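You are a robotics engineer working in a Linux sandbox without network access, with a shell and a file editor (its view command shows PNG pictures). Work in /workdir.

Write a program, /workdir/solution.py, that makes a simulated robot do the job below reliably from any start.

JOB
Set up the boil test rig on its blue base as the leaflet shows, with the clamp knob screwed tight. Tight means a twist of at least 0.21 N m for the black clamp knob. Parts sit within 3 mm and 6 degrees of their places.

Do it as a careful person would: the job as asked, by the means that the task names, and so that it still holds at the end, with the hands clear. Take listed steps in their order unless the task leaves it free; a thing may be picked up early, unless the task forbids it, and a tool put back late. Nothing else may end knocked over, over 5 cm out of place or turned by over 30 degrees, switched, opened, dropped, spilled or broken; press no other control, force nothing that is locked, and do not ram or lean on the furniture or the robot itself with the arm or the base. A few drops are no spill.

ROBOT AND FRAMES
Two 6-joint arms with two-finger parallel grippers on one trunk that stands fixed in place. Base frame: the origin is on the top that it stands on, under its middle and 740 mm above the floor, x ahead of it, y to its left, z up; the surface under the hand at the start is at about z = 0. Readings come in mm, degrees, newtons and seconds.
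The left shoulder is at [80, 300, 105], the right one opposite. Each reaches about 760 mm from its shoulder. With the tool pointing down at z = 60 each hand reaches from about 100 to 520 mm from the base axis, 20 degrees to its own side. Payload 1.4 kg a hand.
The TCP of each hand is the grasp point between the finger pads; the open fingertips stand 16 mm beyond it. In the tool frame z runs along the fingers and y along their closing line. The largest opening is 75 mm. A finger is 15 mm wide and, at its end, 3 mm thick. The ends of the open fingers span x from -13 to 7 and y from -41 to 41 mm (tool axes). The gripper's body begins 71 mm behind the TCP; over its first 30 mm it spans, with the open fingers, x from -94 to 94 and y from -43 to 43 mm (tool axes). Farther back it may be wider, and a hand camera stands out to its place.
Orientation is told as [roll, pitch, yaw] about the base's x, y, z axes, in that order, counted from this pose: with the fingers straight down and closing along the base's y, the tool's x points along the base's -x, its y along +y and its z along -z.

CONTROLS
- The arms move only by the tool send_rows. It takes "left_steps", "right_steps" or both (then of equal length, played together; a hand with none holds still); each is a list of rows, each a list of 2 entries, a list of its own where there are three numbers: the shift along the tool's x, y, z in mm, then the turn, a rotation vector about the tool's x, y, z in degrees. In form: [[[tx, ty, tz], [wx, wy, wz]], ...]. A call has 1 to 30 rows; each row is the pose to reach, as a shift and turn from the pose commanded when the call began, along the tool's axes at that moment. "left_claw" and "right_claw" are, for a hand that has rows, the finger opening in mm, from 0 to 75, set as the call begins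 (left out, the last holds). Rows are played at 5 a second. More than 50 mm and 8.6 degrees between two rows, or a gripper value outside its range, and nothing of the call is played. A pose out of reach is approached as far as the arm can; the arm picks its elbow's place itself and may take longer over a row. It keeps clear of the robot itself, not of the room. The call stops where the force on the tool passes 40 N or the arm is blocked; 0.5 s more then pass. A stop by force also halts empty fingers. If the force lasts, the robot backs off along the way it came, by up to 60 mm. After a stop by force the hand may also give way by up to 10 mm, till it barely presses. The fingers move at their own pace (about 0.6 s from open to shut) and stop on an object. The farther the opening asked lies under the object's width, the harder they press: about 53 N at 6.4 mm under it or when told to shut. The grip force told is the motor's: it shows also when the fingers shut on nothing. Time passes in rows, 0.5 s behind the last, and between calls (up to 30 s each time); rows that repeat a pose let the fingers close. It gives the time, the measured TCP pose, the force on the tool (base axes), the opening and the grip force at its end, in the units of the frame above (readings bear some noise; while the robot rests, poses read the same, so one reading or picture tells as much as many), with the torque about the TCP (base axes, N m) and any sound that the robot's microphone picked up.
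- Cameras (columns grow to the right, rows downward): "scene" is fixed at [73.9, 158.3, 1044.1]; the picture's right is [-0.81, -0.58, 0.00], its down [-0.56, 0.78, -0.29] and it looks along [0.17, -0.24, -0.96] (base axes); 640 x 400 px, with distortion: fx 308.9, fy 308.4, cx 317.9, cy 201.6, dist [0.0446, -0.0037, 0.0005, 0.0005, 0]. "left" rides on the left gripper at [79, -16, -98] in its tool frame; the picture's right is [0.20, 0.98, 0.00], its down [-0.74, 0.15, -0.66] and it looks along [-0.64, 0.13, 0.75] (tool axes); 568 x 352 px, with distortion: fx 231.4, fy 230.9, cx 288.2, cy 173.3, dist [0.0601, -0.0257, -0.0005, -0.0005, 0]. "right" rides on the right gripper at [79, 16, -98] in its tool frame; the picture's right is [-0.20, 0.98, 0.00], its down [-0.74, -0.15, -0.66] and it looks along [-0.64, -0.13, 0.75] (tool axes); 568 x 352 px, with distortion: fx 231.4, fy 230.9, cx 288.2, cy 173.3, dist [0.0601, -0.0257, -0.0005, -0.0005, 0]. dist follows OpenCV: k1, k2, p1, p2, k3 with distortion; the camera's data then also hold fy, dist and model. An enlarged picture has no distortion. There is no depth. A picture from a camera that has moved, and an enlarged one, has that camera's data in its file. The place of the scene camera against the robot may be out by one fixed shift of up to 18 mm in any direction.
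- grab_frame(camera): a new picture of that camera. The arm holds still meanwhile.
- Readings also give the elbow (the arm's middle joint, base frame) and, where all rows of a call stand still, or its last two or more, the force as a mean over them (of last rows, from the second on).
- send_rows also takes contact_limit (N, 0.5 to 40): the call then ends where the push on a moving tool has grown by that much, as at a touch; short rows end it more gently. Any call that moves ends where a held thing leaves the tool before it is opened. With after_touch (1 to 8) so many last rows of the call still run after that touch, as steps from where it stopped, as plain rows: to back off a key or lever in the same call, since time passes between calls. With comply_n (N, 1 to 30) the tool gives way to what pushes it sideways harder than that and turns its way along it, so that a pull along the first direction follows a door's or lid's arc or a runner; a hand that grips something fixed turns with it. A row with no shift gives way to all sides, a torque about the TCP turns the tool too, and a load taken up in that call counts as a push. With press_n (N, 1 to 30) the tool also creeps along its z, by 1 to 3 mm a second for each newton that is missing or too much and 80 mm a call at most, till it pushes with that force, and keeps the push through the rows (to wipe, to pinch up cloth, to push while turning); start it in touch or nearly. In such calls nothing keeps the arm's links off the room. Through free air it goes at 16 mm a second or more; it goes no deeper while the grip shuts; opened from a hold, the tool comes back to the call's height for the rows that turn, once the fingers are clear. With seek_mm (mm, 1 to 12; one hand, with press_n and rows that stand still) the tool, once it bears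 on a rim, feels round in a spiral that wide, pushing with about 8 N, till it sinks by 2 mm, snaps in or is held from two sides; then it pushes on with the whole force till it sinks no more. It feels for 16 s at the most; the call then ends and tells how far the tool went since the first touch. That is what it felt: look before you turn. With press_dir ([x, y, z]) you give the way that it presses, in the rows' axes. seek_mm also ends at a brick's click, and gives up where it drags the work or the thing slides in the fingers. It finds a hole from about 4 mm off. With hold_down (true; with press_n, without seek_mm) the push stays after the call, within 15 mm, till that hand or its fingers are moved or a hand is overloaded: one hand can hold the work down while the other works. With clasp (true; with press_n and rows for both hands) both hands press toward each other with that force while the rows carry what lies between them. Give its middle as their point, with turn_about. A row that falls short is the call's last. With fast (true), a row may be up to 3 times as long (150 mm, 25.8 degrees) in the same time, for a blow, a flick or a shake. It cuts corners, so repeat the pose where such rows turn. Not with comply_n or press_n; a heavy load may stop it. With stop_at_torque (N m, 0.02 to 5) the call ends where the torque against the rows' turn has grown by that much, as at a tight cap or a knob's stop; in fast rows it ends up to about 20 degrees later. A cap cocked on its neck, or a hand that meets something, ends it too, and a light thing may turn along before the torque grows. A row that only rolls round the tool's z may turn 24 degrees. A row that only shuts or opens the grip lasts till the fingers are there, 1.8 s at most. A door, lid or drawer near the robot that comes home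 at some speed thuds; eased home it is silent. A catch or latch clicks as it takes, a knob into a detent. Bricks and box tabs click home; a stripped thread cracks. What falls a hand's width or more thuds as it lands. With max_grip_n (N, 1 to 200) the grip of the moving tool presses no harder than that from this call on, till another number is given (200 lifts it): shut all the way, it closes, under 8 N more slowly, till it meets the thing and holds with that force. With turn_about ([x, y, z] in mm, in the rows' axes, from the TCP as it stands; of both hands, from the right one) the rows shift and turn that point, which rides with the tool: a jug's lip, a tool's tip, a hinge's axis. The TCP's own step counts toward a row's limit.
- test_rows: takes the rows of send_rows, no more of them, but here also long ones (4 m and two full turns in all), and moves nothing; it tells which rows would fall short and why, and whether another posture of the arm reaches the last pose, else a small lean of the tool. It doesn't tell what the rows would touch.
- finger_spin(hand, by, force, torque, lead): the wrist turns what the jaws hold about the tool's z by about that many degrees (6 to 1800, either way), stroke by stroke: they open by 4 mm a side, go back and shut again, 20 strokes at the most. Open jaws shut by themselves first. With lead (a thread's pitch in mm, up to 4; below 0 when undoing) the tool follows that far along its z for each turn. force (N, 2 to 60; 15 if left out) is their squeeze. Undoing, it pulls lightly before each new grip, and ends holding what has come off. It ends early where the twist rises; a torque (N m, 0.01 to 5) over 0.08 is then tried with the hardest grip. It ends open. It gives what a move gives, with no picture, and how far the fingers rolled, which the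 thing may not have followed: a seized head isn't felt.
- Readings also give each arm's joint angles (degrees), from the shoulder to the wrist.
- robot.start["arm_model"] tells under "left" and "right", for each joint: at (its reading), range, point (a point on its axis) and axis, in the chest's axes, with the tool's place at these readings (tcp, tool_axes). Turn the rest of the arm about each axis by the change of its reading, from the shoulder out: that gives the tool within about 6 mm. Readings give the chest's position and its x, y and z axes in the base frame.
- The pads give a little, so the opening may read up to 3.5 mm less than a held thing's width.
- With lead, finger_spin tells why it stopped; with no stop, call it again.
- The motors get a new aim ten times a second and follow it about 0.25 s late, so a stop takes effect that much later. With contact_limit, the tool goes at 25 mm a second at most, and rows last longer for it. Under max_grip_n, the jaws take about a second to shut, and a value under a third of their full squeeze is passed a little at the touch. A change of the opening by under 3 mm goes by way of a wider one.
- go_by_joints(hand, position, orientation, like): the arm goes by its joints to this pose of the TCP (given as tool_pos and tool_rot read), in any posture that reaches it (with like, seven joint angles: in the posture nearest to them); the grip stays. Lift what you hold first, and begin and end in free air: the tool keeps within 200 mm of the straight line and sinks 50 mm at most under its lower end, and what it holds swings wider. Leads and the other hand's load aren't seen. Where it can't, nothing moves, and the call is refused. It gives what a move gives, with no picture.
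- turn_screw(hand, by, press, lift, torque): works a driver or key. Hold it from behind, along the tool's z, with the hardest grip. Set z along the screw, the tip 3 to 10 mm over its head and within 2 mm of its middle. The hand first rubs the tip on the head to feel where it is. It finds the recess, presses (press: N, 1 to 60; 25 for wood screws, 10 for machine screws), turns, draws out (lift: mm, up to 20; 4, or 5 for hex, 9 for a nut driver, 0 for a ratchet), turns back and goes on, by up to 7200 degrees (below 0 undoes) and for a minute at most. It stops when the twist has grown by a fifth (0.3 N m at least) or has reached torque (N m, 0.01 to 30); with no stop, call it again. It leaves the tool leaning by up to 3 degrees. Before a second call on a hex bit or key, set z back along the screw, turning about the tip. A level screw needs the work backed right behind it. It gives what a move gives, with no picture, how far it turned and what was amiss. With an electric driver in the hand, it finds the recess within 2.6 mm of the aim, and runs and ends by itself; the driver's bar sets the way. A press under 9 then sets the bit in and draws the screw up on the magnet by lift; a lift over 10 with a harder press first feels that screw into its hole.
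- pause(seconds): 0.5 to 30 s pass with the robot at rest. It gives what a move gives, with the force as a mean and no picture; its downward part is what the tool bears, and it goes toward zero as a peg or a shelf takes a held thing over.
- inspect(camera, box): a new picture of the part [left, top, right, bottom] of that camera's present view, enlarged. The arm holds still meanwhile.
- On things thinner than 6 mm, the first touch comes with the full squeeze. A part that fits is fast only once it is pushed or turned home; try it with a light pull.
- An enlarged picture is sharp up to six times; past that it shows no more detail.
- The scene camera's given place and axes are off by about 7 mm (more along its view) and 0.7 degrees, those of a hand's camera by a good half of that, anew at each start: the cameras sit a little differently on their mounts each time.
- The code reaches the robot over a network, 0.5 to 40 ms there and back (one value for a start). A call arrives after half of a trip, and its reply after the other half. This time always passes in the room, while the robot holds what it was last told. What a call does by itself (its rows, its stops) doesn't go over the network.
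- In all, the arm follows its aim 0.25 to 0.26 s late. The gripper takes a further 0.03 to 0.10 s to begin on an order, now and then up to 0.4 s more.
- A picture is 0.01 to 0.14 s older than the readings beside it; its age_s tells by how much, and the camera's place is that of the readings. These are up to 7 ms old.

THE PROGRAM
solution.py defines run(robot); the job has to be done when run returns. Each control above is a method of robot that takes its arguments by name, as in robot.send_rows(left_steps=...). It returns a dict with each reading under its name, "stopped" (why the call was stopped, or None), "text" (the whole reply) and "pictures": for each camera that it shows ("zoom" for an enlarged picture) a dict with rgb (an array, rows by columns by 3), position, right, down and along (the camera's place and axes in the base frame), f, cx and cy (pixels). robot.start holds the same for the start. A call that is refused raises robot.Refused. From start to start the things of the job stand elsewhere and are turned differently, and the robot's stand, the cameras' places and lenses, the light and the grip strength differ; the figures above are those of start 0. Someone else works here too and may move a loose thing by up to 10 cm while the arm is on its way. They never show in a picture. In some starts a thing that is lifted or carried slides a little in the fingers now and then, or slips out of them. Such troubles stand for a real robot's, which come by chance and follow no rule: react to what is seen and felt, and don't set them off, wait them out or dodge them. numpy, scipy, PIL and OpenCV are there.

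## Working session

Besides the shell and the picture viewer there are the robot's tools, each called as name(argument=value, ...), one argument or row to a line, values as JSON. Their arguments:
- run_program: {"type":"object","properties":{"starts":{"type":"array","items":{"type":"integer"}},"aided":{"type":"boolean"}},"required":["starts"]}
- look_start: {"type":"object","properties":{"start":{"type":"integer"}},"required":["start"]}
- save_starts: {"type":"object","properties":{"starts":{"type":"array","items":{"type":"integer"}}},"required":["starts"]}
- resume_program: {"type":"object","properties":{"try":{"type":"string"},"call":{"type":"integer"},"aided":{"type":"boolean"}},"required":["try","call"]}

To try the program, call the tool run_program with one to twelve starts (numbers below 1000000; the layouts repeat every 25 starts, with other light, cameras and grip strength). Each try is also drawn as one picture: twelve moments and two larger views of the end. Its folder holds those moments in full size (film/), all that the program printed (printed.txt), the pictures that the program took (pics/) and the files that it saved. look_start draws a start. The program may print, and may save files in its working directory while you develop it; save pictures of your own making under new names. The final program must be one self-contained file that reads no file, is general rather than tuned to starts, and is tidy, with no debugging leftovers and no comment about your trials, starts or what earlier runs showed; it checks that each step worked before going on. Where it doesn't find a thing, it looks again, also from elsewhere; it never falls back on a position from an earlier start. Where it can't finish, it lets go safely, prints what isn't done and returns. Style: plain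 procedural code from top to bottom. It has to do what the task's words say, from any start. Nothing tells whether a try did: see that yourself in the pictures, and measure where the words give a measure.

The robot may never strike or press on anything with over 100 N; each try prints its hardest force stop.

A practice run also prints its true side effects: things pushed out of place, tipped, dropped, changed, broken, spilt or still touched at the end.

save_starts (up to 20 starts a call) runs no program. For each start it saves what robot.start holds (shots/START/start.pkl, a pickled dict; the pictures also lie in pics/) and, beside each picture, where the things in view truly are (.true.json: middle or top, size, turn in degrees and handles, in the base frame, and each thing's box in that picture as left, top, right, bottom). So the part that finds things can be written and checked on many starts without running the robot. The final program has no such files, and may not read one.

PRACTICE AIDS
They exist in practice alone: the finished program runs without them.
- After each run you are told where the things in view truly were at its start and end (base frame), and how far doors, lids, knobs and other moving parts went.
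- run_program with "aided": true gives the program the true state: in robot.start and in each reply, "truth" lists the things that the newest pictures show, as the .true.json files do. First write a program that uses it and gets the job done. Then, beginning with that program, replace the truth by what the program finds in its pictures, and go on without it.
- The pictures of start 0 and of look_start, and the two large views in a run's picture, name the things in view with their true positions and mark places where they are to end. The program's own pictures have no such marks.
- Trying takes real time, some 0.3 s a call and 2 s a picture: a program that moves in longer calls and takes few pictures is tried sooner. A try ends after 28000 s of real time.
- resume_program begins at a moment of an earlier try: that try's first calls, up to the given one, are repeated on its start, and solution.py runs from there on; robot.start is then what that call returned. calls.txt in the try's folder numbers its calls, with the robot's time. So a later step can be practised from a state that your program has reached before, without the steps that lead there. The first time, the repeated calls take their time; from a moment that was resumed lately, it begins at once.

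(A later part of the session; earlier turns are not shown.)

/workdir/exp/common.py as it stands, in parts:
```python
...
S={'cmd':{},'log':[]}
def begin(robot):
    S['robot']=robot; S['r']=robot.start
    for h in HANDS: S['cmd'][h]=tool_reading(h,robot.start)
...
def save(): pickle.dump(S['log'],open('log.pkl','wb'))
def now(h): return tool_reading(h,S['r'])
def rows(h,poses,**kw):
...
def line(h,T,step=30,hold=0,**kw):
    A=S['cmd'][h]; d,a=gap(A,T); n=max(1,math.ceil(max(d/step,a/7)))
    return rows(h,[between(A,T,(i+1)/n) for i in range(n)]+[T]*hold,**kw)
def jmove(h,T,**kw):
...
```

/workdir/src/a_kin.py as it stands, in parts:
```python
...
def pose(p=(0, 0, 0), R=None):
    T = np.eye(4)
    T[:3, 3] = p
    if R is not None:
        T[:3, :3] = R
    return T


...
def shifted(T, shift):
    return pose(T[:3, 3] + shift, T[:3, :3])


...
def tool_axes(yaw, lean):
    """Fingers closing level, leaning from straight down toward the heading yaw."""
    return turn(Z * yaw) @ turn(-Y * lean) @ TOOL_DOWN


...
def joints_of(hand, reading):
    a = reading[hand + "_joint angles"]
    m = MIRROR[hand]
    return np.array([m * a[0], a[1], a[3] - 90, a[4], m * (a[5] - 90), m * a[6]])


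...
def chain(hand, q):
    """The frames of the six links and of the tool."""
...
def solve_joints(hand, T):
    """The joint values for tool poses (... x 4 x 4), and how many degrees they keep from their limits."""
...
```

```bash
cd /workdir; cat src/a_kin.py; cat src/b_mesh.py
```

```text
import math

import cv2
import numpy as np
from scipy.spatial.transform import Rotation

# ---------------------------------------------------------------- poses
# A pose is a 4 x 4 matrix in millimetres; angles are in degrees.

X, Y, Z = np.eye(3)
HANDS = ("left", "right")


def unit(v):
    v = np.asarray(v, float)
    return v / np.maximum(np.linalg.norm(v, axis=-1, keepdims=True), 1e-12)


def norm(v):
    return float(np.linalg.norm(v))


def turn(rotvec):
    return cv2.Rodrigues(np.radians(np.asarray(rotvec, float)))[0]


def rotvec_of(R):
    return Rotation.from_matrix(R).as_rotvec(degrees=True)


def pose(p=(0, 0, 0), R=None):
    T = np.eye(4)
    T[:3, 3] = p
    if R is not None:
        T[:3, :3] = R
    return T


def inverse(T):
    return pose(-T[:3, :3].T @ T[:3, 3], T[:3, :3].T)


def apply(T, points):
    return np.asarray(points, float) @ T[:3, :3].T + T[:3, 3]


def shifted(T, shift):
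    return pose(T[:3, 3] + shift, T[:3, :3])


def turned(T, rotvec, about):
    R = turn(rotvec)
    return pose(about + R @ (T[:3, 3] - about), R @ T[:3, :3])


def angle_between(a, b):
    return math.degrees(math.acos(np.clip(unit(a) @ unit(b), -1, 1)))


def wrap(angle, period=360.0):
    return (angle + period / 2) % period - period / 2


def heading(angle):
    return np.array([math.cos(math.radians(angle)), math.sin(math.radians(angle)), 0.0])


def bearing(v):
    return math.degrees(math.atan2(v[1], v[0]))


def between(A, B, s):
    return pose(A[:3, 3] + s * (B[:3, 3] - A[:3, 3]), turn(s * rotvec_of(B[:3, :3] @ A[:3, :3].T)) @ A[:3, :3])


def gap(A, B):
    return norm(A[:3, 3] - B[:3, 3]), norm(rotvec_of(A[:3, :3] @ B[:3, :3].T))


TOOL_DOWN = np.diag([-1.0, 1.0, -1.0])


def tool_axes(yaw, lean):
    """Fingers closing level, leaning from straight down toward the heading yaw."""
    return turn(Z * yaw) @ turn(-Y * lean) @ TOOL_DOWN


# ---------------------------------------------------------------- arm kinematics
# Joint values here: swing, shoulder, elbow, wrist pitch, wrist yaw, roll, the same way round for both arms.

FOOT = {"left": np.array([60.0, 300.0, 0.0]), "right": np.array([60.0, -300.0, 0.0])}
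MIRROR = {"left": -1.0, "right": 1.0}
SHOULDER = np.array([20.0, 0.0, 105.0])
UPPER_ARM = np.array([0.0, 0.0, 264.0])
FOREARM = np.array([245.0, 0.0, 60.0])
WRIST = np.array([74.0, 0.0, 0.0])
FLANGE_TO_TOOL = pose([166.3, 0.0, -44.0], np.array([[0.0, 0, 1], [0, 1, 0], [-1, 0, 0]]))
JOINT_AXES = np.array([Z, Y, Y, Y, -Z, X])
JOINT_STEPS = np.array([0 * X, SHOULDER, UPPER_ARM, FOREARM, WRIST, 0 * X])
LOWEST = np.array([-148.0, -88, -88, -88, -88, -118])
HIGHEST = np.array([148.0, 118, 85, 88, 88, 118])


def joints_of(hand, reading):
    a = reading[hand + "_joint angles"]
    m = MIRROR[hand]
    return np.array([m * a[0], a[1], a[3] - 90, a[4], m * (a[5] - 90), m * a[6]])


def joints_as_read(hand, q):
    m = MIRROR[hand]
    return [float(v) for v in (m * q[0], q[1], 0.0, q[2] + 90, q[3], m * q[4] + 90, m * q[5])]


def chain(hand, q):
    """The frames of the six links and of the tool."""
    T = pose(FOOT[hand])
    frames = []
    for step, axis, angle in zip(JOINT_STEPS, JOINT_AXES, q):
        T = T @ pose(step, turn(axis * angle))
        frames.append(T)
    return frames + [T @ FLANGE_TO_TOOL]


def solve_joints(hand, T):
    """The joint values for tool poses (... x 4 x 4), and how many degrees they keep from their limits."""
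    x, z = T[..., :3, 0], T[..., :3, 2]
    w = T[..., :3, 3] - 166.3 * z - 44.0 * x - FOOT[hand]
    swing = np.arctan2(w[..., 1], w[..., 0])
    c, s = np.cos(swing), np.sin(swing)
    z_out, z_side = c * z[..., 0] + s * z[..., 1], c * z[..., 1] - s * z[..., 0]
    x_out = c * x[..., 0] + s * x[..., 1]
    y_out = c * T[..., 0, 1] + s * T[..., 1, 1]
    pitch = np.arctan2(-z[..., 2], z_out)
    yaw = -np.arcsin(np.clip(z_side, -1, 1))
    sp, cp = np.sin(pitch), np.cos(pitch)
    roll = np.arctan2(sp * y_out + cp * T[..., 2, 1], -(sp * x_out + cp * x[..., 2]))
    out = np.hypot(w[..., 0], w[..., 1]) - SHOULDER[0] - WRIST[0] * cp
    up = w[..., 2] - SHOULDER[2] + WRIST[0] * sp
    a, b, d = norm(UPPER_ARM), norm(FOREARM), np.hypot(out, up)
    shoulder = np.arctan2(out, up) - np.arccos(np.clip((a * a + d * d - b * b) / (2 * a * d), -1, 1))
    elbow = np.arccos(np.clip((d * d - a * a - b * b) / (2 * a * b), -1, 1)) - math.atan2(FOREARM[0], FOREARM[2])
    q = np.degrees(np.stack([swing, shoulder, elbow, pitch - shoulder - elbow, yaw, roll], -1))
    room = np.minimum(q - LOWEST, HIGHEST - q).min(-1)
    return q, np.minimum(room, (a + b - 6 - d) / 2)


def tool_reading(hand, reading):
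    R = Rotation.from_euler("xyz", reading[hand + "_tool_rot"], degrees=True).as_matrix()
    return pose(reading[hand + "_tool_pos"], R @ TOOL_DOWN)


# ---------------------------------------------------------------- meshes

def loft(rings, closed=False):
    """A solid through a row of outlines with equally many points; capped, or closed on itself like a tyre."""
    rings = np.asarray(rings, float)
    m, n = rings.shape[:2]
    i, j = np.meshgrid(np.arange(m if closed else m - 1), np.arange(n), indexing="ij")
    a, b, c, d = (((i + di) % m * n + (j + dj) % n).ravel() for di, dj in ((0, 0), (0, 1), (1, 1), (1, 0)))
    faces = [np.stack([a, b, c], 1), np.stack([a, c, d], 1)]
    if not closed:
        k = np.arange(1, n - 1)
        faces += [np.stack([0 * k, k + 1, k], 1), np.stack([0 * k, k, k + 1], 1) + (m - 1) * n]
    return rings.reshape(-1, 3), np.vstack(faces)


def lathe(profile, at=(0, 0), closed=False, sides=40):
    """Turn a profile of (radius, height) about an upright axis."""
    a = np.arange(sides) * 2 * math.pi / sides
    grow = 1 + (1 - math.cos(math.pi / sides)) * 2 / 3
    return loft([np.stack([at[0] + grow * r * np.cos(a), at[1] + grow * r * np.sin(a), z + 0 * a], 1)
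                 for r, z in profile], closed)


def prism(profile, at=(0, 0), closed=False):
    """A solid of rectangular sections (half length in x, half length in y, height)."""
    return loft([[(at[0] + sx * hx, at[1] + sy * hy, z) for sx, sy in ((1, 1), (-1, 1), (-1, -1), (1, -1))]
                 for hx, hy, z in profile], closed)


def square(profile, at=(0, 0), closed=False):
    return prism([(h, h, z) for h, z in profile], at, closed)


def placed(T, solid):
    return apply(T, solid[0]), solid[1]


def mesh(*solids, sharp=0.85):
    """Join solids and list their edges with the two faces at each; sharp is the cosine under which a fold shows."""
    starts = np.cumsum([0] + [len(v) for v, _ in solids])
    V = np.vstack([v for v, _ in solids])
    F = np.vstack([f + s for (_, f), s in zip(solids, starts)])
    N = unit(np.cross(V[F[:, 1]] - V[F[:, 0]], V[F[:, 2]] - V[F[:, 0]]))
    ends = np.sort(np.stack([F, np.roll(F, -1, 1)], 2).reshape(-1, 2), 1)
    order = np.lexsort(ends.T)
    ends, sides = ends[order][::2], (order // 3).reshape(-1, 2)
    bend = (N[sides[:, 0]] * N[sides[:, 1]]).sum(1)
    real = bend < 0.99999
    middle = (V.min(0) + V.max(0)) / 2
    return {"V": V, "F": F, "N": N, "D": (N * V[F[:, 0]]).sum(1), "ends": ends[real], "sides": sides[real],
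            "fold": bend[real] < sharp, "middle": middle, "radius": np.linalg.norm(V - middle, axis=1).max()}


def hidden(shape, eye, points, margin=0.5):
    """Which points does the shape hide from the eye? All in the shape's own frame."""
    rays = points - eye
    to_middle = shape["middle"] - eye
    along = np.clip(rays @ to_middle / (rays * rays).sum(1), 0, 1)
    near = np.flatnonzero(np.linalg.norm(along[:, None] * rays - to_middle, axis=1) < shape["radius"])
    result = np.zeros(len(points), bool)
    height = shape["N"] @ eye - shape["D"]
    front = height > 0
    if len(near) and front.any():
        a, b, c = (shape["V"][shape["F"][front]] - eye).transpose(1, 0, 2)
        rays = rays[near].astype(np.float32)
        walls = [rays @ np.cross(u, v).astype(np.float32).T for u, v in ((b, a), (c, b), (a, c))]
        i, j = np.nonzero((walls[0] >= 0) & (walls[1] >= 0) & (walls[2] >= 0))
        slope = (rays[i] * shape["N"][front][j]).sum(1)
        reach = -height[front][j] / np.minimum(slope, -1e-9)
        result[near[i[(1 - reach) * np.linalg.norm(rays[i], axis=1) > margin]]] = True
    return result


def edge_points(shape, eye, count):
    """Points spread along the edges that show from the eye: place, direction, and whether it is an outline."""
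    front = (shape["N"] @ eye > shape["D"])[shape["sides"]]
    outline = front[:, 0] != front[:, 1]
    use = np.flatnonzero(outline | (front[:, 0] & shape["fold"]))
    a, b = shape["V"][shape["ends"][use]].transpose(1, 0, 2)
    length = np.linalg.norm(np.cross(b - a, unit(a - eye)), axis=1) + 1e-9
    total = np.cumsum(length)
    spots = (np.arange(count) + 0.5) * total[-1] / count
    k = np.searchsorted(total, spots)
    points = b[k] - ((total[k] - spots) / length[k])[:, None] * (b - a)[k]
    seen = ~hidden(shape, eye, points)
    return points[seen], unit(b - a)[k][seen], outline[use][k][seen]
```

```bash
cd /workdir; cat src/c_fit.py; cat exp/common.py; cat exp/e3.py; cat mk.sh
```

```text
# ---------------------------------------------------------------- pictures and edge fitting
# A picture keeps its lens data and its tones on a log scale, so that edges count alike in light and shade.

LOG_TONE = np.log(np.arange(256) + 20.0).astype(np.float32)


def picture_of(shot):
    rgb = np.ascontiguousarray(shot["rgb"])
    return {"rgb": rgb, "tone": cv2.GaussianBlur(LOG_TONE[rgb], (0, 0), 0.7), "f": float(shot["f"]),
            "centre": np.array([shot["cx"], shot["cy"]], float), "size": np.array(rgb.shape[1::-1])}


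def project(pic, points):
    return pic["f"] * points[..., :2] / np.maximum(points[..., 2:], 1.0) + pic["centre"]


def in_frame(pic, points, border=3):
    uv = project(pic, points)
    return (points[..., 2] > 15) & (uv >= border).all(-1) & (uv < pic["size"] - 1 - border).all(-1)


def sample(image, uv):
    return cv2.remap(image, uv.astype(np.float32), None, cv2.INTER_LINEAR, borderMode=cv2.BORDER_REPLICATE)


def visible_edges(pic, shape, T, count, blockers=()):
    """The shape's edge points that the picture shows; T and the blockers' poses are in the camera's frame."""
    points, ways, outline = edge_points(shape, inverse(T)[:3, 3], count)
    seen = apply(T, points)
    keep = in_frame(pic, seen)
    for other, To in blockers:
        back = inverse(To)
        keep[keep] = ~hidden(other, back[:3, 3], apply(back, seen[keep]))
    return points[keep], ways[keep], outline[keep]


def edge_normals(pic, T, points, ways):
    seen = apply(T, points)
    uv = project(pic, seen)
    along = unit(project(pic, seen + 0.1 * ways @ T[:3, :3].T) - uv)
    return uv, np.stack([-along[:, 1], along[:, 0]], 1), along


def edge_strength(pic, uv, across, along, offsets):
    """How sharply the tone changes across each edge at each offset, less what changes along it."""
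    spots = uv[:, None] + offsets[None, :, None] * across[:, None]

    def tone(a, b):
        return sample(pic["tone"], spots + (a * across + b * along)[:, None])

    corners = tone(1, 1.5), tone(1, -1.5), tone(-1, 1.5), tone(-1, -1.5)
    step = np.linalg.norm(corners[0] + corners[1] - corners[2] - corners[3] + tone(1, 0) - tone(-1, 0), axis=2) / 3
    drift = np.linalg.norm(corners[0] - corners[1] + corners[2] - corners[3], axis=2) / 3
    return np.maximum(step - drift, 0)


def edge_candidates(pic, uv, across, along, reach):
    """For each point, the offsets of the edges found across it and how much each counts (0 to 1)."""
    offsets = np.arange(-reach - 1, reach + 2.0)
    g = edge_strength(pic, uv, across, along, offsets)
    before, here, after = g[:, :-2], g[:, 1:-1], g[:, 2:]
    peak = (here > before) & (here >= after)
    exact = offsets[1:-1] + np.clip(0.5 * (after - before) / np.maximum(2 * here - before - after, 1e-6), -0.5, 0.5)
    weight = np.where(peak, here ** 2 / (here ** 2 + 0.06 ** 2), 0) * (0.5 + 0.5 * here / (here.max(1, keepdims=True) + 1e-6))
    best = np.argsort(-weight, 1)[:, :5]
    return np.take_along_axis(exact, best, 1), np.take_along_axis(weight, best, 1)


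def match(found, weight, offset, spread):
    """Each point's distance to the edge that best explains it, and the trust in that."""
    likely = weight * np.exp(-0.5 * ((found - offset[:, None]) / spread) ** 2)
    total = likely.sum(1)
    return (likely * found).sum(1) / np.maximum(total, 1e-9) - offset, total / (total + 0.15)


def motion_rows(pic, T, points, across, middle):
    """Pixels that each point moves across its edge per mm and degree of the shape's own motion."""
    seen = apply(T, points)
    flat = seen[:, :2] / seen[:, 2:]
    pull = np.column_stack([across, -(across * flat).sum(1)]) * (pic["f"] / seen[:, 2:]) @ T[:3, :3]
    return np.hstack([pull, np.radians(np.cross(points - middle, pull))])


def nudge(step, middle):
    R = turn(step[3:])
    return pose(middle + step[:3] - R @ middle, R)


def nudge_of(T, middle):
    return np.concatenate([apply(T, middle) - middle, rotvec_of(T[:3, :3])])


def fit_pose(shape, T, sights, prior, reach=(10, 5, 2.5), count=320):
    """Move a shape from T till its edges lie on those in the pictures.

    sights holds (picture, camera pose, blockers); prior is the information (6 x 6) that holds the shape
    to T, on its own axes. Gives the pose, the share of edges found and the information the pictures add.
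    """
    start, middle = T, shape["middle"]
    share, told = 0.0, np.zeros((6, 6))
    for pixels in reach:
        data = []
        for pic, C, blockers in sights:
            back = inverse(C)
            points, ways, outline = visible_edges(pic, shape, back @ T, count, [(m, back @ To) for m, To in blockers])
            if len(points) > 5:
                uv, across, along = edge_normals(pic, back @ T, points, ways)
                data.append((motion_rows(pic, back @ T, points, across, middle), np.where(outline, 1.0, 0.7),
                             *edge_candidates(pic, uv, across, along, math.ceil(max(1.5 * pixels, 4)))))
        if not data:
            return T, 0.0, told
        J, worth = np.vstack([d[0] for d in data]), np.concatenate([d[1] for d in data])
        found, weight = np.vstack([d[2] for d in data]), np.vstack([d[3] for d in data])
        gone, step = nudge_of(inverse(start) @ T, middle), np.zeros(6)
        for spread in pixels * np.array([0.8, 0.8, 0.65, 0.5, 0.4, 0.4]):
            miss, trust = match(found, weight, J @ step, spread)
            w = trust * worth / (POINTS_PER_CLUE * max(spread, 1.0) ** 2)
            told = J.T @ (J * w[:, None])
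            step += np.linalg.solve(told + prior, J.T @ (w * miss) - prior @ (gone + step))
        share = float((weight * np.exp(-0.5 * ((found - (J @ step)[:, None]) / 1.3) ** 2)).max(1) @ worth / worth.sum())
        T = T @ nudge(step, middle)
    return T, share, told


POINTS_PER_CLUE = 6.0


def held_by(mm, degrees):
    return np.diag(1.0 / np.concatenate([np.broadcast_to(mm, 3), np.broadcast_to(degrees, 3)]) ** 2)


def edge_maps(pic, shrink):
    """For eight directions, how much of an edge runs that way at each pixel of the shrunk picture."""
    if ("edges", shrink) not in pic:
        tone = cv2.resize(pic["tone"], None, fx=1 / shrink, fy=1 / shrink, interpolation=cv2.INTER_AREA)
        gx, gy = (cv2.Sobel(tone, cv2.CV_32F, dx, 1 - dx, scale=0.25) for dx in (1, 0))
        xx, xy, yy = (gx * gx).sum(2), (gx * gy).sum(2), (gy * gy).sum(2)
        power = np.hypot(xx - yy, 2 * xy)
        way, strength = np.arctan2(2 * xy, xx - yy), power / (power + 0.08 ** 2)
        maps = []
        for k in range(8):
            here = strength * np.maximum(np.cos(way - k * math.pi / 4), 0) ** 2
            maps.append((cv2.GaussianBlur(here, (0, 0), 0.8) - 0.6 * cv2.blur(here, (13, 13))).astype(np.float32))
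        pic["edges", shrink] = maps
    return pic["edges", shrink]


def window(image, left, top, width, height):
    """A part of the image, filled up with zeros beyond its border."""
    if left >= 0 and top >= 0 and left + width <= image.shape[1] and top + height <= image.shape[0]:
        return image[top:top + height, left:left + width]
    part = np.zeros((height, width) + image.shape[2:], image.dtype)
    x0, y0, x1, y1 = max(left, 0), max(top, 0), min(left + width, image.shape[1]), min(top + height, image.shape[0])
    if x1 > x0 and y1 > y0:
        part[y0 - top:y1 - top, x0 - left:x1 - left] = image[y0:y1, x0:x1]
    return part


def best_shifts(pic, shape, T, pixels, shrink=2, most=3, count=160):
    """Slide the shape's edges over the picture; the best shifts as (score, shift in pixels)."""
    points, ways, outline = edge_points(shape, inverse(T)[:3, 3], count)
    ahead = apply(T, points)[:, 2] > 15
    if ahead.sum() < 8:
        return []
    uv, across, _ = edge_normals(pic, T, points[ahead], ways[ahead])
    maps, r = edge_maps(pic, shrink), int(pixels / shrink)
    kinds = np.round(np.arctan2(across[:, 1], across[:, 0]) * 8 / math.pi).astype(int) % 8
    worth = np.where(outline[ahead], 1.0, 0.6)
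    score = np.zeros((2 * r + 1, 2 * r + 1), np.float32)
    for (x, y), kind, w in zip(np.round((uv + 0.5) / shrink - 0.5).astype(int) - r, kinds, worth / worth.sum()):
        score += np.float32(w) * window(maps[kind], x, y, 2 * r + 1, 2 * r + 1)
    peaks = np.argwhere(score == cv2.dilate(score, np.ones((7, 7))))
    peaks = peaks[np.argsort(-score[peaks[:, 0], peaks[:, 1]])[:most]]
    return [(float(score[y, x]), shrink * np.array([x - r, y - r], float)) for y, x in peaks]

import pickle, time, os
np.set_printoptions(precision=2,suppress=True,linewidth=200)
CAM={'left':pose([79,-16.3,-98],Rotation.from_matrix([[0.2032,-0.7382,-0.6432],[0.9791,0.1535,0.1333],[0,-0.6568,0.7541]]).as_matrix()),
     'right':pose([79,16.3,-98],Rotation.from_matrix([[-0.2032,-0.7382,-0.6432],[0.9791,-0.1535,-0.1333],[0,-0.6568,0.7541]]).as_matrix())}
S={'cmd':{},'log':[]}
def begin(robot):
    S['robot']=robot; S['r']=robot.start
    for h in HANDS: S['cmd'][h]=tool_reading(h,robot.start)
def call(name,tag=None,**kw):
    t=time.time(); r=getattr(S['robot'],name)(**kw)
    if 'left_tool_pos' in r: S['r']=r
    e={k:v for k,v in r.items() if k!='pictures'}
    e.update(call=name,kw=kw,tag=tag,real=time.time()-t,state={k:v for k,v in S['r'].items() if k not in('pictures','text','truth')},cmd=dict(S['cmd']))
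    e['pictures']={c:{**p,'rgb':cv2.imencode('.png',p['rgb'])[1]} for c,p in r.get('pictures',{}).items()}
    S['log'].append(e)
    return r
def save(): pickle.dump(S['log'],open('log.pkl','wb'))
def now(h): return tool_reading(h,S['r'])
def rows(h,poses,**kw):
    for i in range(0,len(poses),30):
        Ci=inverse(S['cmd'][h]); ps=poses[i:i+30]
        rs=[[(Ci@P)[:3,3].tolist(),rotvec_of((Ci@P)[:3,:3]).tolist()] for P in ps]
        S['cmd'][h]=ps[-1]
        k=dict(kw); 
        if 'claw' in k: k[h+'_claw']=k.pop('claw')
        r=call('send_rows',**{h+'_steps':rs},**k)
        if r['stopped']: print('STOP',r['stopped']); break
    return r
def line(h,T,step=30,hold=0,**kw):
    A=S['cmd'][h]; d,a=gap(A,T); n=max(1,math.ceil(max(d/step,a/7)))
    return rows(h,[between(A,T,(i+1)/n) for i in range(n)]+[T]*hold,**kw)
def jmove(h,T,**kw):
    qa=solve_joints(h,S['cmd'][h])[0]; qb,m=solve_joints(h,T); assert m>0,(qb,m)
    n=1
    while True:
        P=[chain(h,qa+(qb-qa)*i/n)[-1] for i in range(n+1)]
        g=np.array([gap(P[i],P[i+1]) for i in range(n)])
        if g[:,0].max()<45 and g[:,1].max()<8: break
        n+=1
    return rows(h,P[1:],**kw)
def view_pose(h,eye,at,up_px=-60,near=None):
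    best=None
    d=unit(np.array(at,float)-eye); a=unit(np.cross(d,X+.01*Y))
    for roll in range(0,360,5):
        r=turn(d*roll)@a; R=np.array([r,np.cross(d,r),d]).T@turn(X*math.degrees(math.atan(up_px/231)))
        T=pose(eye,R)@inverse(CAM[h]); q,m=solve_joints(h,T)
        c=min(m,10)-0.03*abs(q[5]-(near or 0))-0.03*abs(q[4])
        if m>2 and (best is None or c>best[0]): best=(c,T)
def zoom(cam,pt,size,tag=None):
    if cam=='scene': p=S['robot'].start['pictures']['scene']; C=pose(p['position'],np.array([p['right'],p['down'],p['along']]).T)
    else: p=S['robot'].start['pictures'][cam]; C=now(cam)@CAM[cam]
    v=apply(inverse(C),pt); u=p['f']*v[:2]/v[2]+[p['cx'],p['cy']]; H,W=p['rgb'].shape[:2]
    h=max(p['f']*size/v[2],H/6); h=min(h,H); w=h*W/H
    l=np.clip(u[0]-w/2,0,W-w); t=np.clip(u[1]-h/2,0,H-h)
    return call('inspect',tag,camera=cam,box=[int(l),int(t),int(l+w),int(t+h)])
def run(robot):
    begin(robot); h='right'; out=[]
    line(h,shifted(now(h),[-30,0,25]))
    rng=np.random.default_rng(0)
    for T in (pose([330,-300,240],tool_axes(20,30)),pose([450,-300,170],tool_axes(-10,45)),pose([250,-300,140],tool_axes(30,0))):
        r=call('go_by_joints',hand=h,position=T[:3,3].tolist(),orientation=Rotation.from_matrix(T[:3,:3]@TOOL_DOWN).as_euler('xyz',degrees=True).tolist()); S['cmd'][h]=T
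        q0=solve_joints(h,T)[0]
        for k in [3,-3,3,2.8,2.6,2.4,2.2,2.0,1.5,1,1.2,1.4,1.6,1.8,2,2,2]:
            rows(h,[chain(h,q0+k)[-1]]); out.append((q0,k,solve_joints(h,now(h))[0]-q0-k,joints_of(h,S['r'])-q0-k))
    pickle.dump(out,open('fr.pkl','wb'))
    for b in ([0,0,640,400],): call('inspect','sc',camera='scene',box=b)
    save()
#!/bin/bash
cat "$@" > /workdir/solution.py
```

```bash
cd /workdir; cat w/dev.py; cat w/parts0.py; cat w/fb.py; cat w/cal2.py; cat w/cal.py
```

```text
import sys,glob,pickle,time,os
for _f in sorted(glob.glob('/workdir/src/[a-y]_*.py')): exec(compile(open(_f).read(),_f,'exec'))
np.set_printoptions(precision=2,suppress=True,linewidth=200)
def load(n,s=None): return pickle.load(open(glob.glob('/workdir/runs/%03d_start%s/log.pkl'%(n,'*' if s is None else s))[0],'rb'))
def shot(e):
    c,p=list(e['pictures'].items())[0]; p=dict(p); p['rgb']=cv2.imdecode(p['rgb'],1); return p
def campose(p): return pose(p['position'],Rotation.from_matrix(np.array([p['right'],p['down'],p['along']]).T).as_matrix())
def sheet(ims,cols,name='/workdir/w/a.png',size=None):
    size=size or (ims[0].shape[1],ims[0].shape[0])
    ims=[cv2.resize(i,size,interpolation=cv2.INTER_AREA) if (i.shape[1],i.shape[0])!=size else i for i in ims]
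    while len(ims)%cols: ims.append(np.zeros_like(ims[0]))
    cv2.imwrite(name,np.vstack([np.hstack(ims[i:i+cols]) for i in range(0,len(ims),cols)])[...,::-1])
def gam(im,g=0.6): return (255*(im/255.)**g).astype(np.uint8)
def overlay(pic,items,scale=1,count=900,g=0.7,blockers=(),text=None,im=None):
    if im is None: im=cv2.resize(gam(pic['rgb'],g),None,fx=scale,fy=scale,interpolation=cv2.INTER_CUBIC)
    for k,(m,T) in enumerate(items):
        P,_,o=visible_edges(pic,m,T,count,blockers)
        for u,oo in zip((project(pic,apply(T,P))+0.5)*scale-0.5,o):
            x,y=int(round(u[0])),int(round(u[1])); im[y,x]=[(255,0,255),(0,255,0),(255,255,0),(0,255,255)][k%4] 
    if text: cv2.putText(im,text,(3,14),0,0.45,(255,255,255),1)
    return im
def edge_samples(shape,eye,count,sharp=0.85):
    front=(shape["N"]@eye>shape["D"])[shape["sides"]]; outline=front[:,0]!=front[:,1]
    use=np.flatnonzero(outline|(front[:,0]&shape["fold"]))
    a,b=shape["V"][shape["ends"][use]].transpose(1,0,2)
    length=np.linalg.norm(np.cross(b-a,unit(a-eye)),axis=1)+1e-9; total=np.cumsum(length)
    spots=(np.arange(count)+0.5)*total[-1]/count; k=np.searchsorted(total,spots); t=(total[k]-spots)/length[k]
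    P=b[k]-t[:,None]*(b-a)[k]; seen=~hidden(shape,eye,P)
    return shape['ends'][use][k][seen],t[seen],P[seen],unit(b-a)[k][seen]
def fit_shape(build,par,free,views,reach=(6,4,3,2,1.5,1.5),count=900,sig=1.5,pp=None):
    """views: list of [T_cam_obj,[pics],blockers]; par dict; updates in place"""
    p0=dict(par)
    for px in reach:
        m=build(par); dV=[]
        for k in free: dV.append((build({**par,k:par[k]+0.01})['V']-m['V'])/0.01)
        dV=np.array(dV); n=len(free); D=[]
        for v in views:
            T=v[0]; rows=[]
            for pic in v[1]:
                e,t,P,W=edge_samples(m,inverse(T)[:3,3],count); keep=in_frame(pic,apply(T,P))
                for o,To in (v[2] if len(v)>2 else []):
                    b=inverse(To); keep&=~hidden(o,b[:3,3],apply(b@T,P))
                if keep.sum()<5: continue
                e,t,P,W=e[keep],t[keep],P[keep],W[keep]
                uv,ac,al=edge_normals(pic,T,P,W); J=motion_rows(pic,T,P,ac,m['middle'])
                dP=dV[:,e[:,1]]*(1-t)[None,:,None]+dV[:,e[:,0]]*t[None,:,None]
                rows.append((J,np.einsum('kni,ni->nk',dP,J[:,:3]),*edge_candidates(pic,uv,ac,al,math.ceil(max(1.5*px,4)))))
            D.append([np.concatenate(x) for x in zip(*rows)] if rows else None)
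        x=np.zeros(n+6*len(views))
        for sp in px*np.array([.8,.8,.65,.5,.5,.5]):
            H=np.eye(len(x))*1e-2; g=np.zeros(len(x)); H[:n,:n]=np.eye(n)/sig**2; g[:n]=-(np.array([par[k]-p0[k] for k in free])+x[:n])/sig**2
            for i,d in enumerate(D):
                if d is None: continue
                idx=np.r_[0:n,n+6*i:n+6*i+6]; J=np.hstack([d[1],d[0]])
                miss,tr=match(d[2],d[3],J@x[idx],sp); w=tr/(3*max(sp,1)**2)
                H[np.ix_(idx,idx)]+=J.T@(J*w[:,None]); g[idx]+=J.T@(w*miss)
                if pp is not None: H[np.ix_(idx[n:],idx[n:])]+=pp; g[idx[n:]]-=pp@x[idx[n:]]
            x+=np.linalg.solve(H,g)
        for i,k in enumerate(free): par[k]+=x[i]
        for i,v in enumerate(views): v[0]=v[0]@nudge(x[n+6*i:n+6*i+6],m['middle'])
    sd=np.sqrt(np.diag(np.linalg.inv(H)))
    print(' '.join('%s=%.2f(%.2f)'%(k,par[k],s) for k,s in zip(free,sd)))
def swing(pic,T,mid,duv):
    v=apply(T,mid); w=v+np.r_[duv*v[2]/pic['f'],0]; ax=np.cross(unit(v),unit(w))
    return pose(R=turn(np.degrees(ax)))@T
def rough(pic,m,T,px=70,sights=None,prior=None,most=3,shrink=3,reach=(16,10,5,2.5)):
    best=None
    for sc,d in best_shifts(pic,m,T,px,shrink,most):
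        r=fit_pose(m,swing(pic,T,m['middle'],d),sights or [(pic,np.eye(4),[])],held_by(15,4) if prior is None else prior,reach)
        if best is None or r[1]>best[1]: best=r
    return best
from dev import *
def G(p): return type('g',(),p)
def tile(p): g=G(p); return mesh(lathe([(28-g.cb,-7),(28,-7+g.cb),(28,7-g.c),(28-g.c,7),(g.ri+g.ci,7),(g.ri,7-g.cz),(g.ri,g.fl)]))
def burner(p): g=G(p); return mesh(lathe([(20-g.cb,-11),(20,-11+g.cb),(20,11-g.c),(20-g.c,11),(g.ri+g.ci,11),(g.ri,11-g.cz),(g.ri,g.fl)]))
def wick(p): g=G(p); return mesh(lathe([(g.r-g.c,-15),(g.r,-15+g.c),(g.r,15-g.c),(g.r-g.c,15)]))
def simmer(p): g=G(p); return mesh(lathe([(g.rs,-6),(23,-6),(23,6-g.c),(23-g.c,6),(g.ri,6),(g.ri,g.zs),(g.rs,g.zs)],closed=True))
def spacer(p): g=G(p); return mesh(square([(g.i+g.c,-g.h),(g.o,-g.h),(g.o,g.h),(g.i+g.c,g.h),(g.i,g.h-g.cz),(g.i,-g.h+g.cz)],closed=True))
def pot(p): g=G(p); return mesh(lathe([(28-g.cb,-25),(28,-25+g.cb),(28,25),(g.ri,25),(g.ri,-23)]))
def lid(p): g=G(p); return mesh(lathe([(g.rp-g.cp,-8.5),(g.rp,g.z1),(29,g.z1),(29,g.z2),(g.rb,g.z2),(g.rb,8.5),(g.ri+g.ci,8.5),(g.ri,8.5-g.ci),(g.ri,-8.5)],closed=True))
def bung(p): g=G(p); return mesh(lathe([(g.rp,-8.5),(g.rq,g.z1),(11,g.z1),(11,8.5),(g.rf,8.5),(g.ri,g.zf),(g.ri,-8.5)],closed=True))
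def knob(p): g=G(p); return mesh(lathe([(g.rb,-11),(g.rb,g.z1),(g.r,g.z1),(g.r,11-g.c),(g.r-g.c,11)]))
def thermo(p): g=G(p); return mesh(lathe([(g.rt,-44),(g.rs,-44+g.lt),(g.rs,g.z1),(21,g.z1),(21,44)]))
def sleeve(g,x): return square([(g.i+g.c,-10),(g.o,-10),(g.o,10),(g.i+g.c,10),(g.i,10-g.c),(g.i,-10+g.c)],(x,0),True)
def arm(p): g=G(p); return mesh(sleeve(g,0),prism([(36,g.bw,g.b0),(36,g.bw,g.b1)],(47.4,0)),lathe([(g.ri,g.e0),(g.ro,g.e0),(g.ro,g.e1),(g.rf,g.e1),(g.ri,g.e1-g.cf)],(g.L,0),True,24))
def ring(p): g=G(p); return mesh(sleeve(g,0),prism([(23.5,g.bw,g.b0),(23.5,g.bw,g.b1)],(34.9,0)),lathe([(g.rl,g.e0),(g.ro,g.e0),(g.ro,g.e1),(g.ri+g.cf,g.e1),(g.ri,g.e1-g.cf),(g.ri,g.zl),(g.rl,g.zl)],(g.L,0),True))
def peg(p): g=G(p); return mesh(lathe([(g.r,0),(g.r,g.h),(g.rf,g.h),(g.ri,g.h-3),(g.ri,5)]))
PAR={'round heat tile':(tile,dict(cb=1,c=.5,ri=21,ci=1,cz=1.5,fl=1)),
'brass test burner':(burner,dict(cb=1,c=1.5,ri=12,ci=1.5,cz=1.5,fl=-7)),
'white wick roll':(wick,dict(r=11,c=1)),
'copper simmer ring':(simmer,dict(rs=21,c=1,ri=13,zs=1)),
'black spacer':(spacer,dict(i=7.6,c=2,cz=2,o=11.5,h=29.5)),
'small test pot':(pot,dict(cb=2,ri=26.5)),
'cork lid':(lid,dict(rp=25,cp=1.5,z1=-3.5,z2=.5,rb=12,ri=7.5,ci=1)),
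'orange probe bung':(bung,dict(rp=6.5,rq=7.3,z1=0,rf=6,ri=3.5,zf=3)),
'black clamp knob':(knob,dict(rb=10,z1=-3,r=15.5,c=1)),
'dial thermometer':(thermo,dict(rt=.5,rs=2,lt=5,z1=34)),
'green probe arm':(arm,dict(i=7.6,c=1.5,o=11.5,bw=6,b0=-2,b1=10,ri=3,ro=8.5,e0=-2,e1=10,rf=6,cf=4,L=90)),
'red pot ring':(ring,dict(i=7.6,c=1.5,o=11.5,bw=6,b0=-10,b1=2,rl=22,ro=32.5,e0=-10,e1=2,ri=29,cf=1,zl=-7,L=90)),
'peg':(peg,dict(r=14,h=40,rf=5,ri=3))}
from dev import *
def build(p):
    g=type('g',(),p)
    return mesh(prism([(67-g.cb,100-g.cb,0),(67,100,g.cb),(67,100,g.h-g.c),(67-g.c,100-g.c,g.h)]),
      lathe([(g.ri,g.h),(g.ro,g.h),(g.ro,g.rh),(g.ri+g.rc,g.rh),(g.ri,g.rh-g.rcz)],(g.x,g.y),True),
      square([(g.pw,g.h),(g.pw,g.ph),(g.pt,g.ph2)],(g.px,g.py)),
      lathe([(g.sr,g.ph2),(g.sr,g.sh-1),(g.sr-1,g.sh)],(g.px,g.py),sides=16),
      prism([(g.il,g.iw,g.h),(g.ol,g.ow,g.h),(g.ol,g.ow,g.th),(g.ml,g.mw,g.th),(g.il,g.iw,g.th-g.tc)],(g.ax,g.ay),True),
      prism([(g.iw,g.il,g.h),(g.ow,g.ol,g.h),(g.ow,g.ol,g.th),(g.mw,g.ml,g.th),(g.iw,g.il,g.th-g.tc)],(g.bx,g.by),True))
par=dict(cb=.5,h=8,c=1,ri=29,ro=32,rh=12,rc=1,rcz=1,x=-5,y=20,pw=7,ph=166,pt=4,ph2=170,px=-5,py=-70,sr=4,sh=186,il=47,iw=1.5,ol=51,ow=4.5,th=20,ml=49,mw=3,tc=2,ax=-5,ay=88,bx=58,by=22)
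if __name__=='__main__':
    L=load(7,21); E=[e for e in L if e['tag']]
    B=pose([314,-20,9]); m=build(par); views=[]; t=time.time(); meta=[]
    for a,b in zip(E[:-1:2],E[1::2]):
        sa,sb=shot(a),shot(b); pa,pb=picture_of(sa),picture_of(sb)
        T=inverse(campose(sa))@B
        T,sh,_=rough(pa,m,T)
        views.append([T,[pa,pb]]); meta.append((a['kw']['camera'],a['state'],campose(sa),a['cmd'])); print('%.2f'%sh,end=' ')
    print(time.time()-t)
    fit_shape(build,par,list(par),views,reach=(8,6,4,3,2,2,1.5,1.5))
    m=build(par)
    res=[fit_pose(m,v[0],[(p,np.eye(4),[]) for p in v[1]],held_by(15,4),(4,2.5),700) for v in views]
    print(['%.2f'%r[1] for r in res])
    pickle.dump((par,res,meta),open('base.pkl','wb'))
    sheet([overlay(p,[(m,views[i][0])],1.6,2500) for i in (0,18) for p in views[i][1]],2)
from dev import *
from fb import build
from scipy.optimize import least_squares
exec(open('cal.py').read().split('for h in HANDS:')[0].split('from scipy.optimize import least_squares')[1])
L=load(7,21); E=[e for e in L if e['tag']]
par.update(h=10,c=.6,rh=14,ri=29.2,ro=32,rc=1,ml=49,x=-5,y=22,px=-5,py=-68,ax=-5,ay=88,bx=55,by=22,ph=163.5,ph2=168.5,sh=184)
m=build(par)
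P=[[picture_of(shot(a)),picture_of(shot(b))] for a,b in zip(E[:-1:2],E[1::2])]
def solve(res,src):
  X={}
  for h in HANDS:
    D=[(r,mm) for r,mm in zip(res,meta) if mm[0]==h]
    Q=[solve_joints(h,tool_reading(h,mm[1]))[0] if src==0 else joints_of(h,mm[1]) if src==1 else solve_joints(h,mm[2]@inverse(CAM[h]))[0] for r,mm in D]; G=[grav(h,q) for q in Q]
    def f(x,raw=False):
        out=[]
        for q,g,(r,mm) in zip(Q,G,D):
            C=chain(h,q+x[:6]+x[12:18]*g)[-1]@CAM[h]@nudge(x[6:12],0*X_)
            e=nudge_of(inverse(r[0])@inverse(C)@B@nudge(x[18:24],0*X_),0*X_)
            out.append(e if raw else e/[.5,.5,.5,.12,.12,.12])
        return np.array(out) if raw else np.r_[np.ravel(out),x[:6]/2,x[6:9]/3,x[9:12]/.7,x[12:18]/1,x[18:21]/.5,x[21:24]/.1]
    x=least_squares(f,np.zeros(24)).x; print('  ',h,src,'rms',f(x,True).std(0),'cam',x[6:12],'g',x[12:18],'base',x[18:]); X[h]=x
  return X
X_=X
for k in (0.98,0.99,1,1.01,1.02):
    R=[]
    for r,ps in zip(res,P):
        T=r[0].copy(); T[2,3]*=k
        R.append(fit_pose(m,T,[({**p,'f':p['f']*k},np.eye(4),[]) for p in ps],held_by(15,4),(8,4,2.5,2),700))
    print(k,np.mean([r[1] for r in R])); x=solve(R,0)
    if k==1: pickle.dump(x,open('cal21.pkl','wb')); solve(R,1); solve(R,2)
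from dev import *
from scipy.optimize import least_squares
par,res,meta=pickle.load(open('base2.pkl','rb'))
CAM={'left':pose([79,-16.3,-98],Rotation.from_matrix([[0.2032,-0.7382,-0.6432],[0.9791,0.1535,0.1333],[0,-0.6568,0.7541]]).as_matrix()),
     'right':pose([79,16.3,-98],Rotation.from_matrix([[-0.2032,-0.7382,-0.6432],[0.9791,-0.1535,-0.1333],[0,-0.6568,0.7541]]).as_matrix())}
B=pose([314,-20,9]); mid=np.array([0,0,91.5])
MASS=[(1,1.47,[0,0,132]),(2,.98,[122,0,54]),(3,.47,[55,0,30]),(4,.40,[30,0,0]),(5,.6,[85,0,0])]
def grav(h,q):
    F=chain(h,q); t=np.zeros(6)
    for j in range(6):
        ax=F[j][:3,:3]@JOINT_AXES[j]
        for i,m,c in MASS:
            if i>=j: t[j]+=np.cross(apply(F[i],c)-F[j][:3,3],-Z*9.81*m/1000)@ax
    return t
for h in HANDS:
    D=[(r,m) for r,m in zip(res,meta) if m[0]==h]
    Q=[];G=[];S=[];O=[]
    for r,m in D:
        Tr=tool_reading(h,m[1]); q=solve_joints(h,m[2]@inverse(CAM[h]))[0]; q=solve_joints(h,Tr)[0]
        qc=solve_joints(h,m[3][h])[0]
        S.append(np.sign(q-(Q[-1] if Q else q))); Q.append(q); G.append(grav(h,q)); O.append(nudge_of(inverse(CAM[h])@inverse(Tr)@m[2],0*X))
    print(h,'given cam vs reading',np.mean(O,0),np.std(O,0))
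    print('raw err',np.array([nudge_of(inverse(chain(h,q)[-1])@B@inverse(r[0])@inverse(CAM[h]),0*X) for q,(r,m) in zip(Q,D)])[:5])
    for name,use in [('off',[1,0,0,0]),('off+grav',[1,1,0,0]),('+sign g',[1,1,1,0]),('+dir',[1,1,1,1])]:
        def f(x,raw=False):
            out=[]
            for q,g,s,(r,m) in zip(Q,G,S,D):
                dq=x[:6]+use[1]*x[12:18]*g+use[2]*x[18:24]*np.tanh(g/0.05)+use[3]*x[24:30]*s
                C=chain(h,q+dq)[-1]@CAM[h]@nudge(x[6:12],0*X)
                e=nudge_of(inverse(r[0])@inverse(C)@B@nudge(x[30:36],0*X),0*X)
                out.append(e if raw else e/[.5,.5,.5,.12,.12,.12])
            return np.array(out) if raw else np.r_[np.ravel(out),x[:6]/2,x[6:9]/3,x[9:12]/.7,x[12:18]/2,x[18:24]/1,x[24:30]/.5,x[30:33]/.5,x[33:36]/.1]
        s=least_squares(f,np.zeros(36)); x=s.x
        print(name,'rms',f(x,True).std(0),'\n   off',x[:6],'cam',x[6:12],'\n   g',x[12:18],'sg',x[18:24],'dir',x[24:30],'base',x[30:])
    print(np.hstack([f(x,True),G]))
```

View /workdir/start0/pics/000_scene.png

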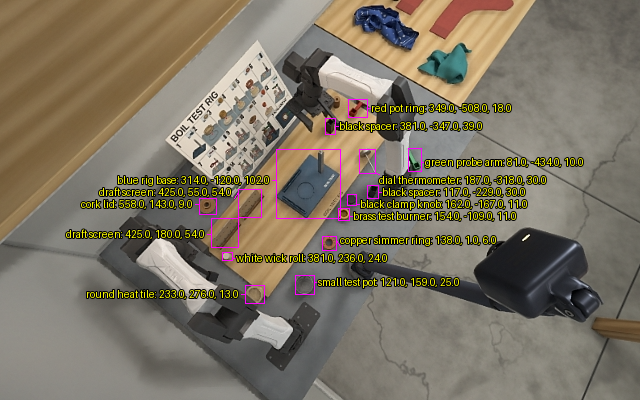

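```bash
cd /workdir; cat > exp/e3.py <<'EOF'
def run(robot):
    begin(robot); h='right'; out=[]
    line(h,shifted(now(h),[-30,0,25]))
    for T in (pose([330,-300,240],tool_axes(20,30)),pose([450,-300,190],tool_axes(-10,45)),pose([250,-300,150],tool_axes(30,0))):
        jmove(h,T)
        q0=solve_joints(h,T)[0]
        sg=np.array([1,-1,1,-1,1,1])
        for k in [2,0,-2,0,2,1.8,1.6,1.4,1.2,1.0,0.5,0,0.2,0.4,0.6,0.8,1,1.5,1.5,1.5]:
            r=rows(h,[chain(h,q0+k*sg)[-1]]+([chain(h,q0+k*sg)[-1]]*0)); out.append((q0,k,(solve_joints(h,now(h))[0]-q0)*sg-k,(joints_of(h,S['r'])-q0)*sg-k,r['time'],r['right_wrist_force'],r['right_torque']))
    pickle.dump(out,open('fr.pkl','wb'))
    save()
EOF
./mk.sh src/a_kin.py exp/common.py exp/e3.py
```

```text
(no output)
```

run_program(
  starts=[21,8],
)

```text
start 21: the program ran to its end; ended at 50 s after 64 calls; force stops 0; side effects: none; picture: runs/009_start21/film.png
truly, at the start (base frame, mm): round heat tile middle [60.0, 99.0, 7.0], turned 31.0 degrees; brass test burner middle [197.0, -53.0, 20.0], turned -78.0 degrees; white wick roll middle [202.0, 57.0, 24.0], turned 124.0 degrees; copper simmer ring middle [265.0, 121.0, 15.0], turned -5.0 degrees; black spacer middle [546.0, -252.0, 12.0], turned 95.0 degrees; black spacer middle [447.0, -201.0, 39.0], turned 179.0 degrees; red pot ring middle [258.0, -478.0, 10.0], turned 15.0 degrees; small test pot middle [360.0, 409.0, 25.0], turned -146.0 degrees; cork lid middle [177.0, 331.0, 14.0], turned 168.0 degrees; orange probe bung middle [379.0, -208.0, 18.0], turned -19.0 degrees; green probe arm middle [379.0, -407.0, 18.0], turned -90.0 degrees; dial thermometer middle [177.0, -314.0, 21.0], turned -27.0 degrees; draft screen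 middle [425.0, 155.0, 54.0], turned -90.0 degrees; draft screen middle [425.0, 280.0, 54.0], turned -90.0 degrees; black clamp knob middle [441.0, -279.0, 20.0], turned 19.0 degrees; blue rig base middle [314.0, -20.0, 102.0], turned -90.0 degrees
truly, at the end (base frame, mm): round heat tile middle [60.0, 99.0, 7.0], turned 31.0 degrees; brass test burner middle [197.0, -53.0, 20.0], turned -78.0 degrees; white wick roll middle [202.0, 57.0, 24.0], turned 124.0 degrees; copper simmer ring middle [265.0, 121.0, 15.0], turned -5.0 degrees; black spacer middle [546.0, -252.0, 12.0], turned 95.0 degrees; black spacer middle [447.0, -201.0, 39.0], turned 179.0 degrees; red pot ring middle [258.0, -478.0, 10.0], turned 15.0 degrees; small test pot middle [360.0, 409.0, 25.0], turned -146.0 degrees; cork lid middle [177.0, 331.0, 14.0], turned 168.0 degrees; orange probe bung middle [379.0, -208.0, 18.0], turned -19.0 degrees; green probe arm middle [379.0, -407.0, 18.0], turned -90.0 degrees; dial thermometer middle [177.0, -314.0, 21.0], turned -27.0 degrees; draft screen middle [425.0, 155.0, 54.0], turned -90.0 degrees; draft screen middle [425.0, 280.0, 54.0], turned -90.0 degrees; black clamp knob middle [441.0, -279.0, 20.0], turned 19.0 degrees; blue rig base middle [314.0, -20.0, 102.0], turned -90.0 degrees

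start 8: the program ran to its end; ended at 49 s after 64 calls; force stops 0; side effects: none; picture: runs/009_start8/film.png
truly, at the start (base frame, mm): round heat tile middle [285.0, 307.0, 16.0], turned 82.0 degrees; brass test burner middle [145.0, 211.0, 11.0], turned -46.0 degrees; copper simmer ring middle [374.0, 264.0, 15.0], turned 74.0 degrees; black spacer middle [137.0, 94.0, 30.0], turned -139.0 degrees; black spacer middle [410.0, 4.0, 39.0], turned 123.0 degrees; red pot ring middle [212.0, -134.0, 19.0], turned 40.0 degrees; small test pot middle [446.0, 71.0, 34.0], turned 176.0 degrees; cork lid middle [132.0, 498.0, 9.0], turned -70.0 degrees; orange probe bung middle [360.0, -251.0, 18.0], turned -32.0 degrees; green probe arm middle [405.0, -102.0, 19.0], turned 117.0 degrees; dial thermometer middle [496.0, -298.0, 30.0], turned -147.0 degrees; draft screen middle [425.0, 255.0, 54.0], turned -90.0 degrees; draft screen middle [425.0, 380.0, 54.0], turned -90.0 degrees; black clamp knob middle [303.0, -336.0, 11.0], turned 172.0 degrees; boil test rig board middle [344.0, 80.0, 25.0], turned -90.0 degrees; blue rig base middle [314.0, 80.0, 102.0], turned -90.0 degrees
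truly, at the end (base frame, mm): round heat tile middle [285.0, 307.0, 16.0], turned 82.0 degrees; brass test burner middle [145.0, 211.0, 11.0], turned -46.0 degrees; copper simmer ring middle [374.0, 264.0, 15.0], turned 74.0 degrees; black spacer middle [137.0, 94.0, 30.0], turned -139.0 degrees; black spacer middle [410.0, 4.0, 39.0], turned 123.0 degrees; red pot ring middle [212.0, -134.0, 19.0], turned 40.0 degrees; small test pot middle [446.0, 71.0, 34.0], turned 176.0 degrees; cork lid middle [132.0, 498.0, 9.0], turned -70.0 degrees; orange probe bung middle [360.0, -251.0, 18.0], turned -32.0 degrees; green probe arm middle [405.0, -102.0, 19.0], turned 117.0 degrees; dial thermometer middle [496.0, -298.0, 30.0], turned -147.0 degrees; draft screen middle [425.0, 255.0, 54.0], turned -90.0 degrees; draft screen middle [425.0, 380.0, 54.0], turned -90.0 degrees; black clamp knob middle [303.0, -336.0, 11.0], turned 172.0 degrees; boil test rig board middle [344.0, 80.0, 25.0], turned -90.0 degrees; blue rig base middle [314.0, 80.0, 102.0], turned -90.0 degrees
```

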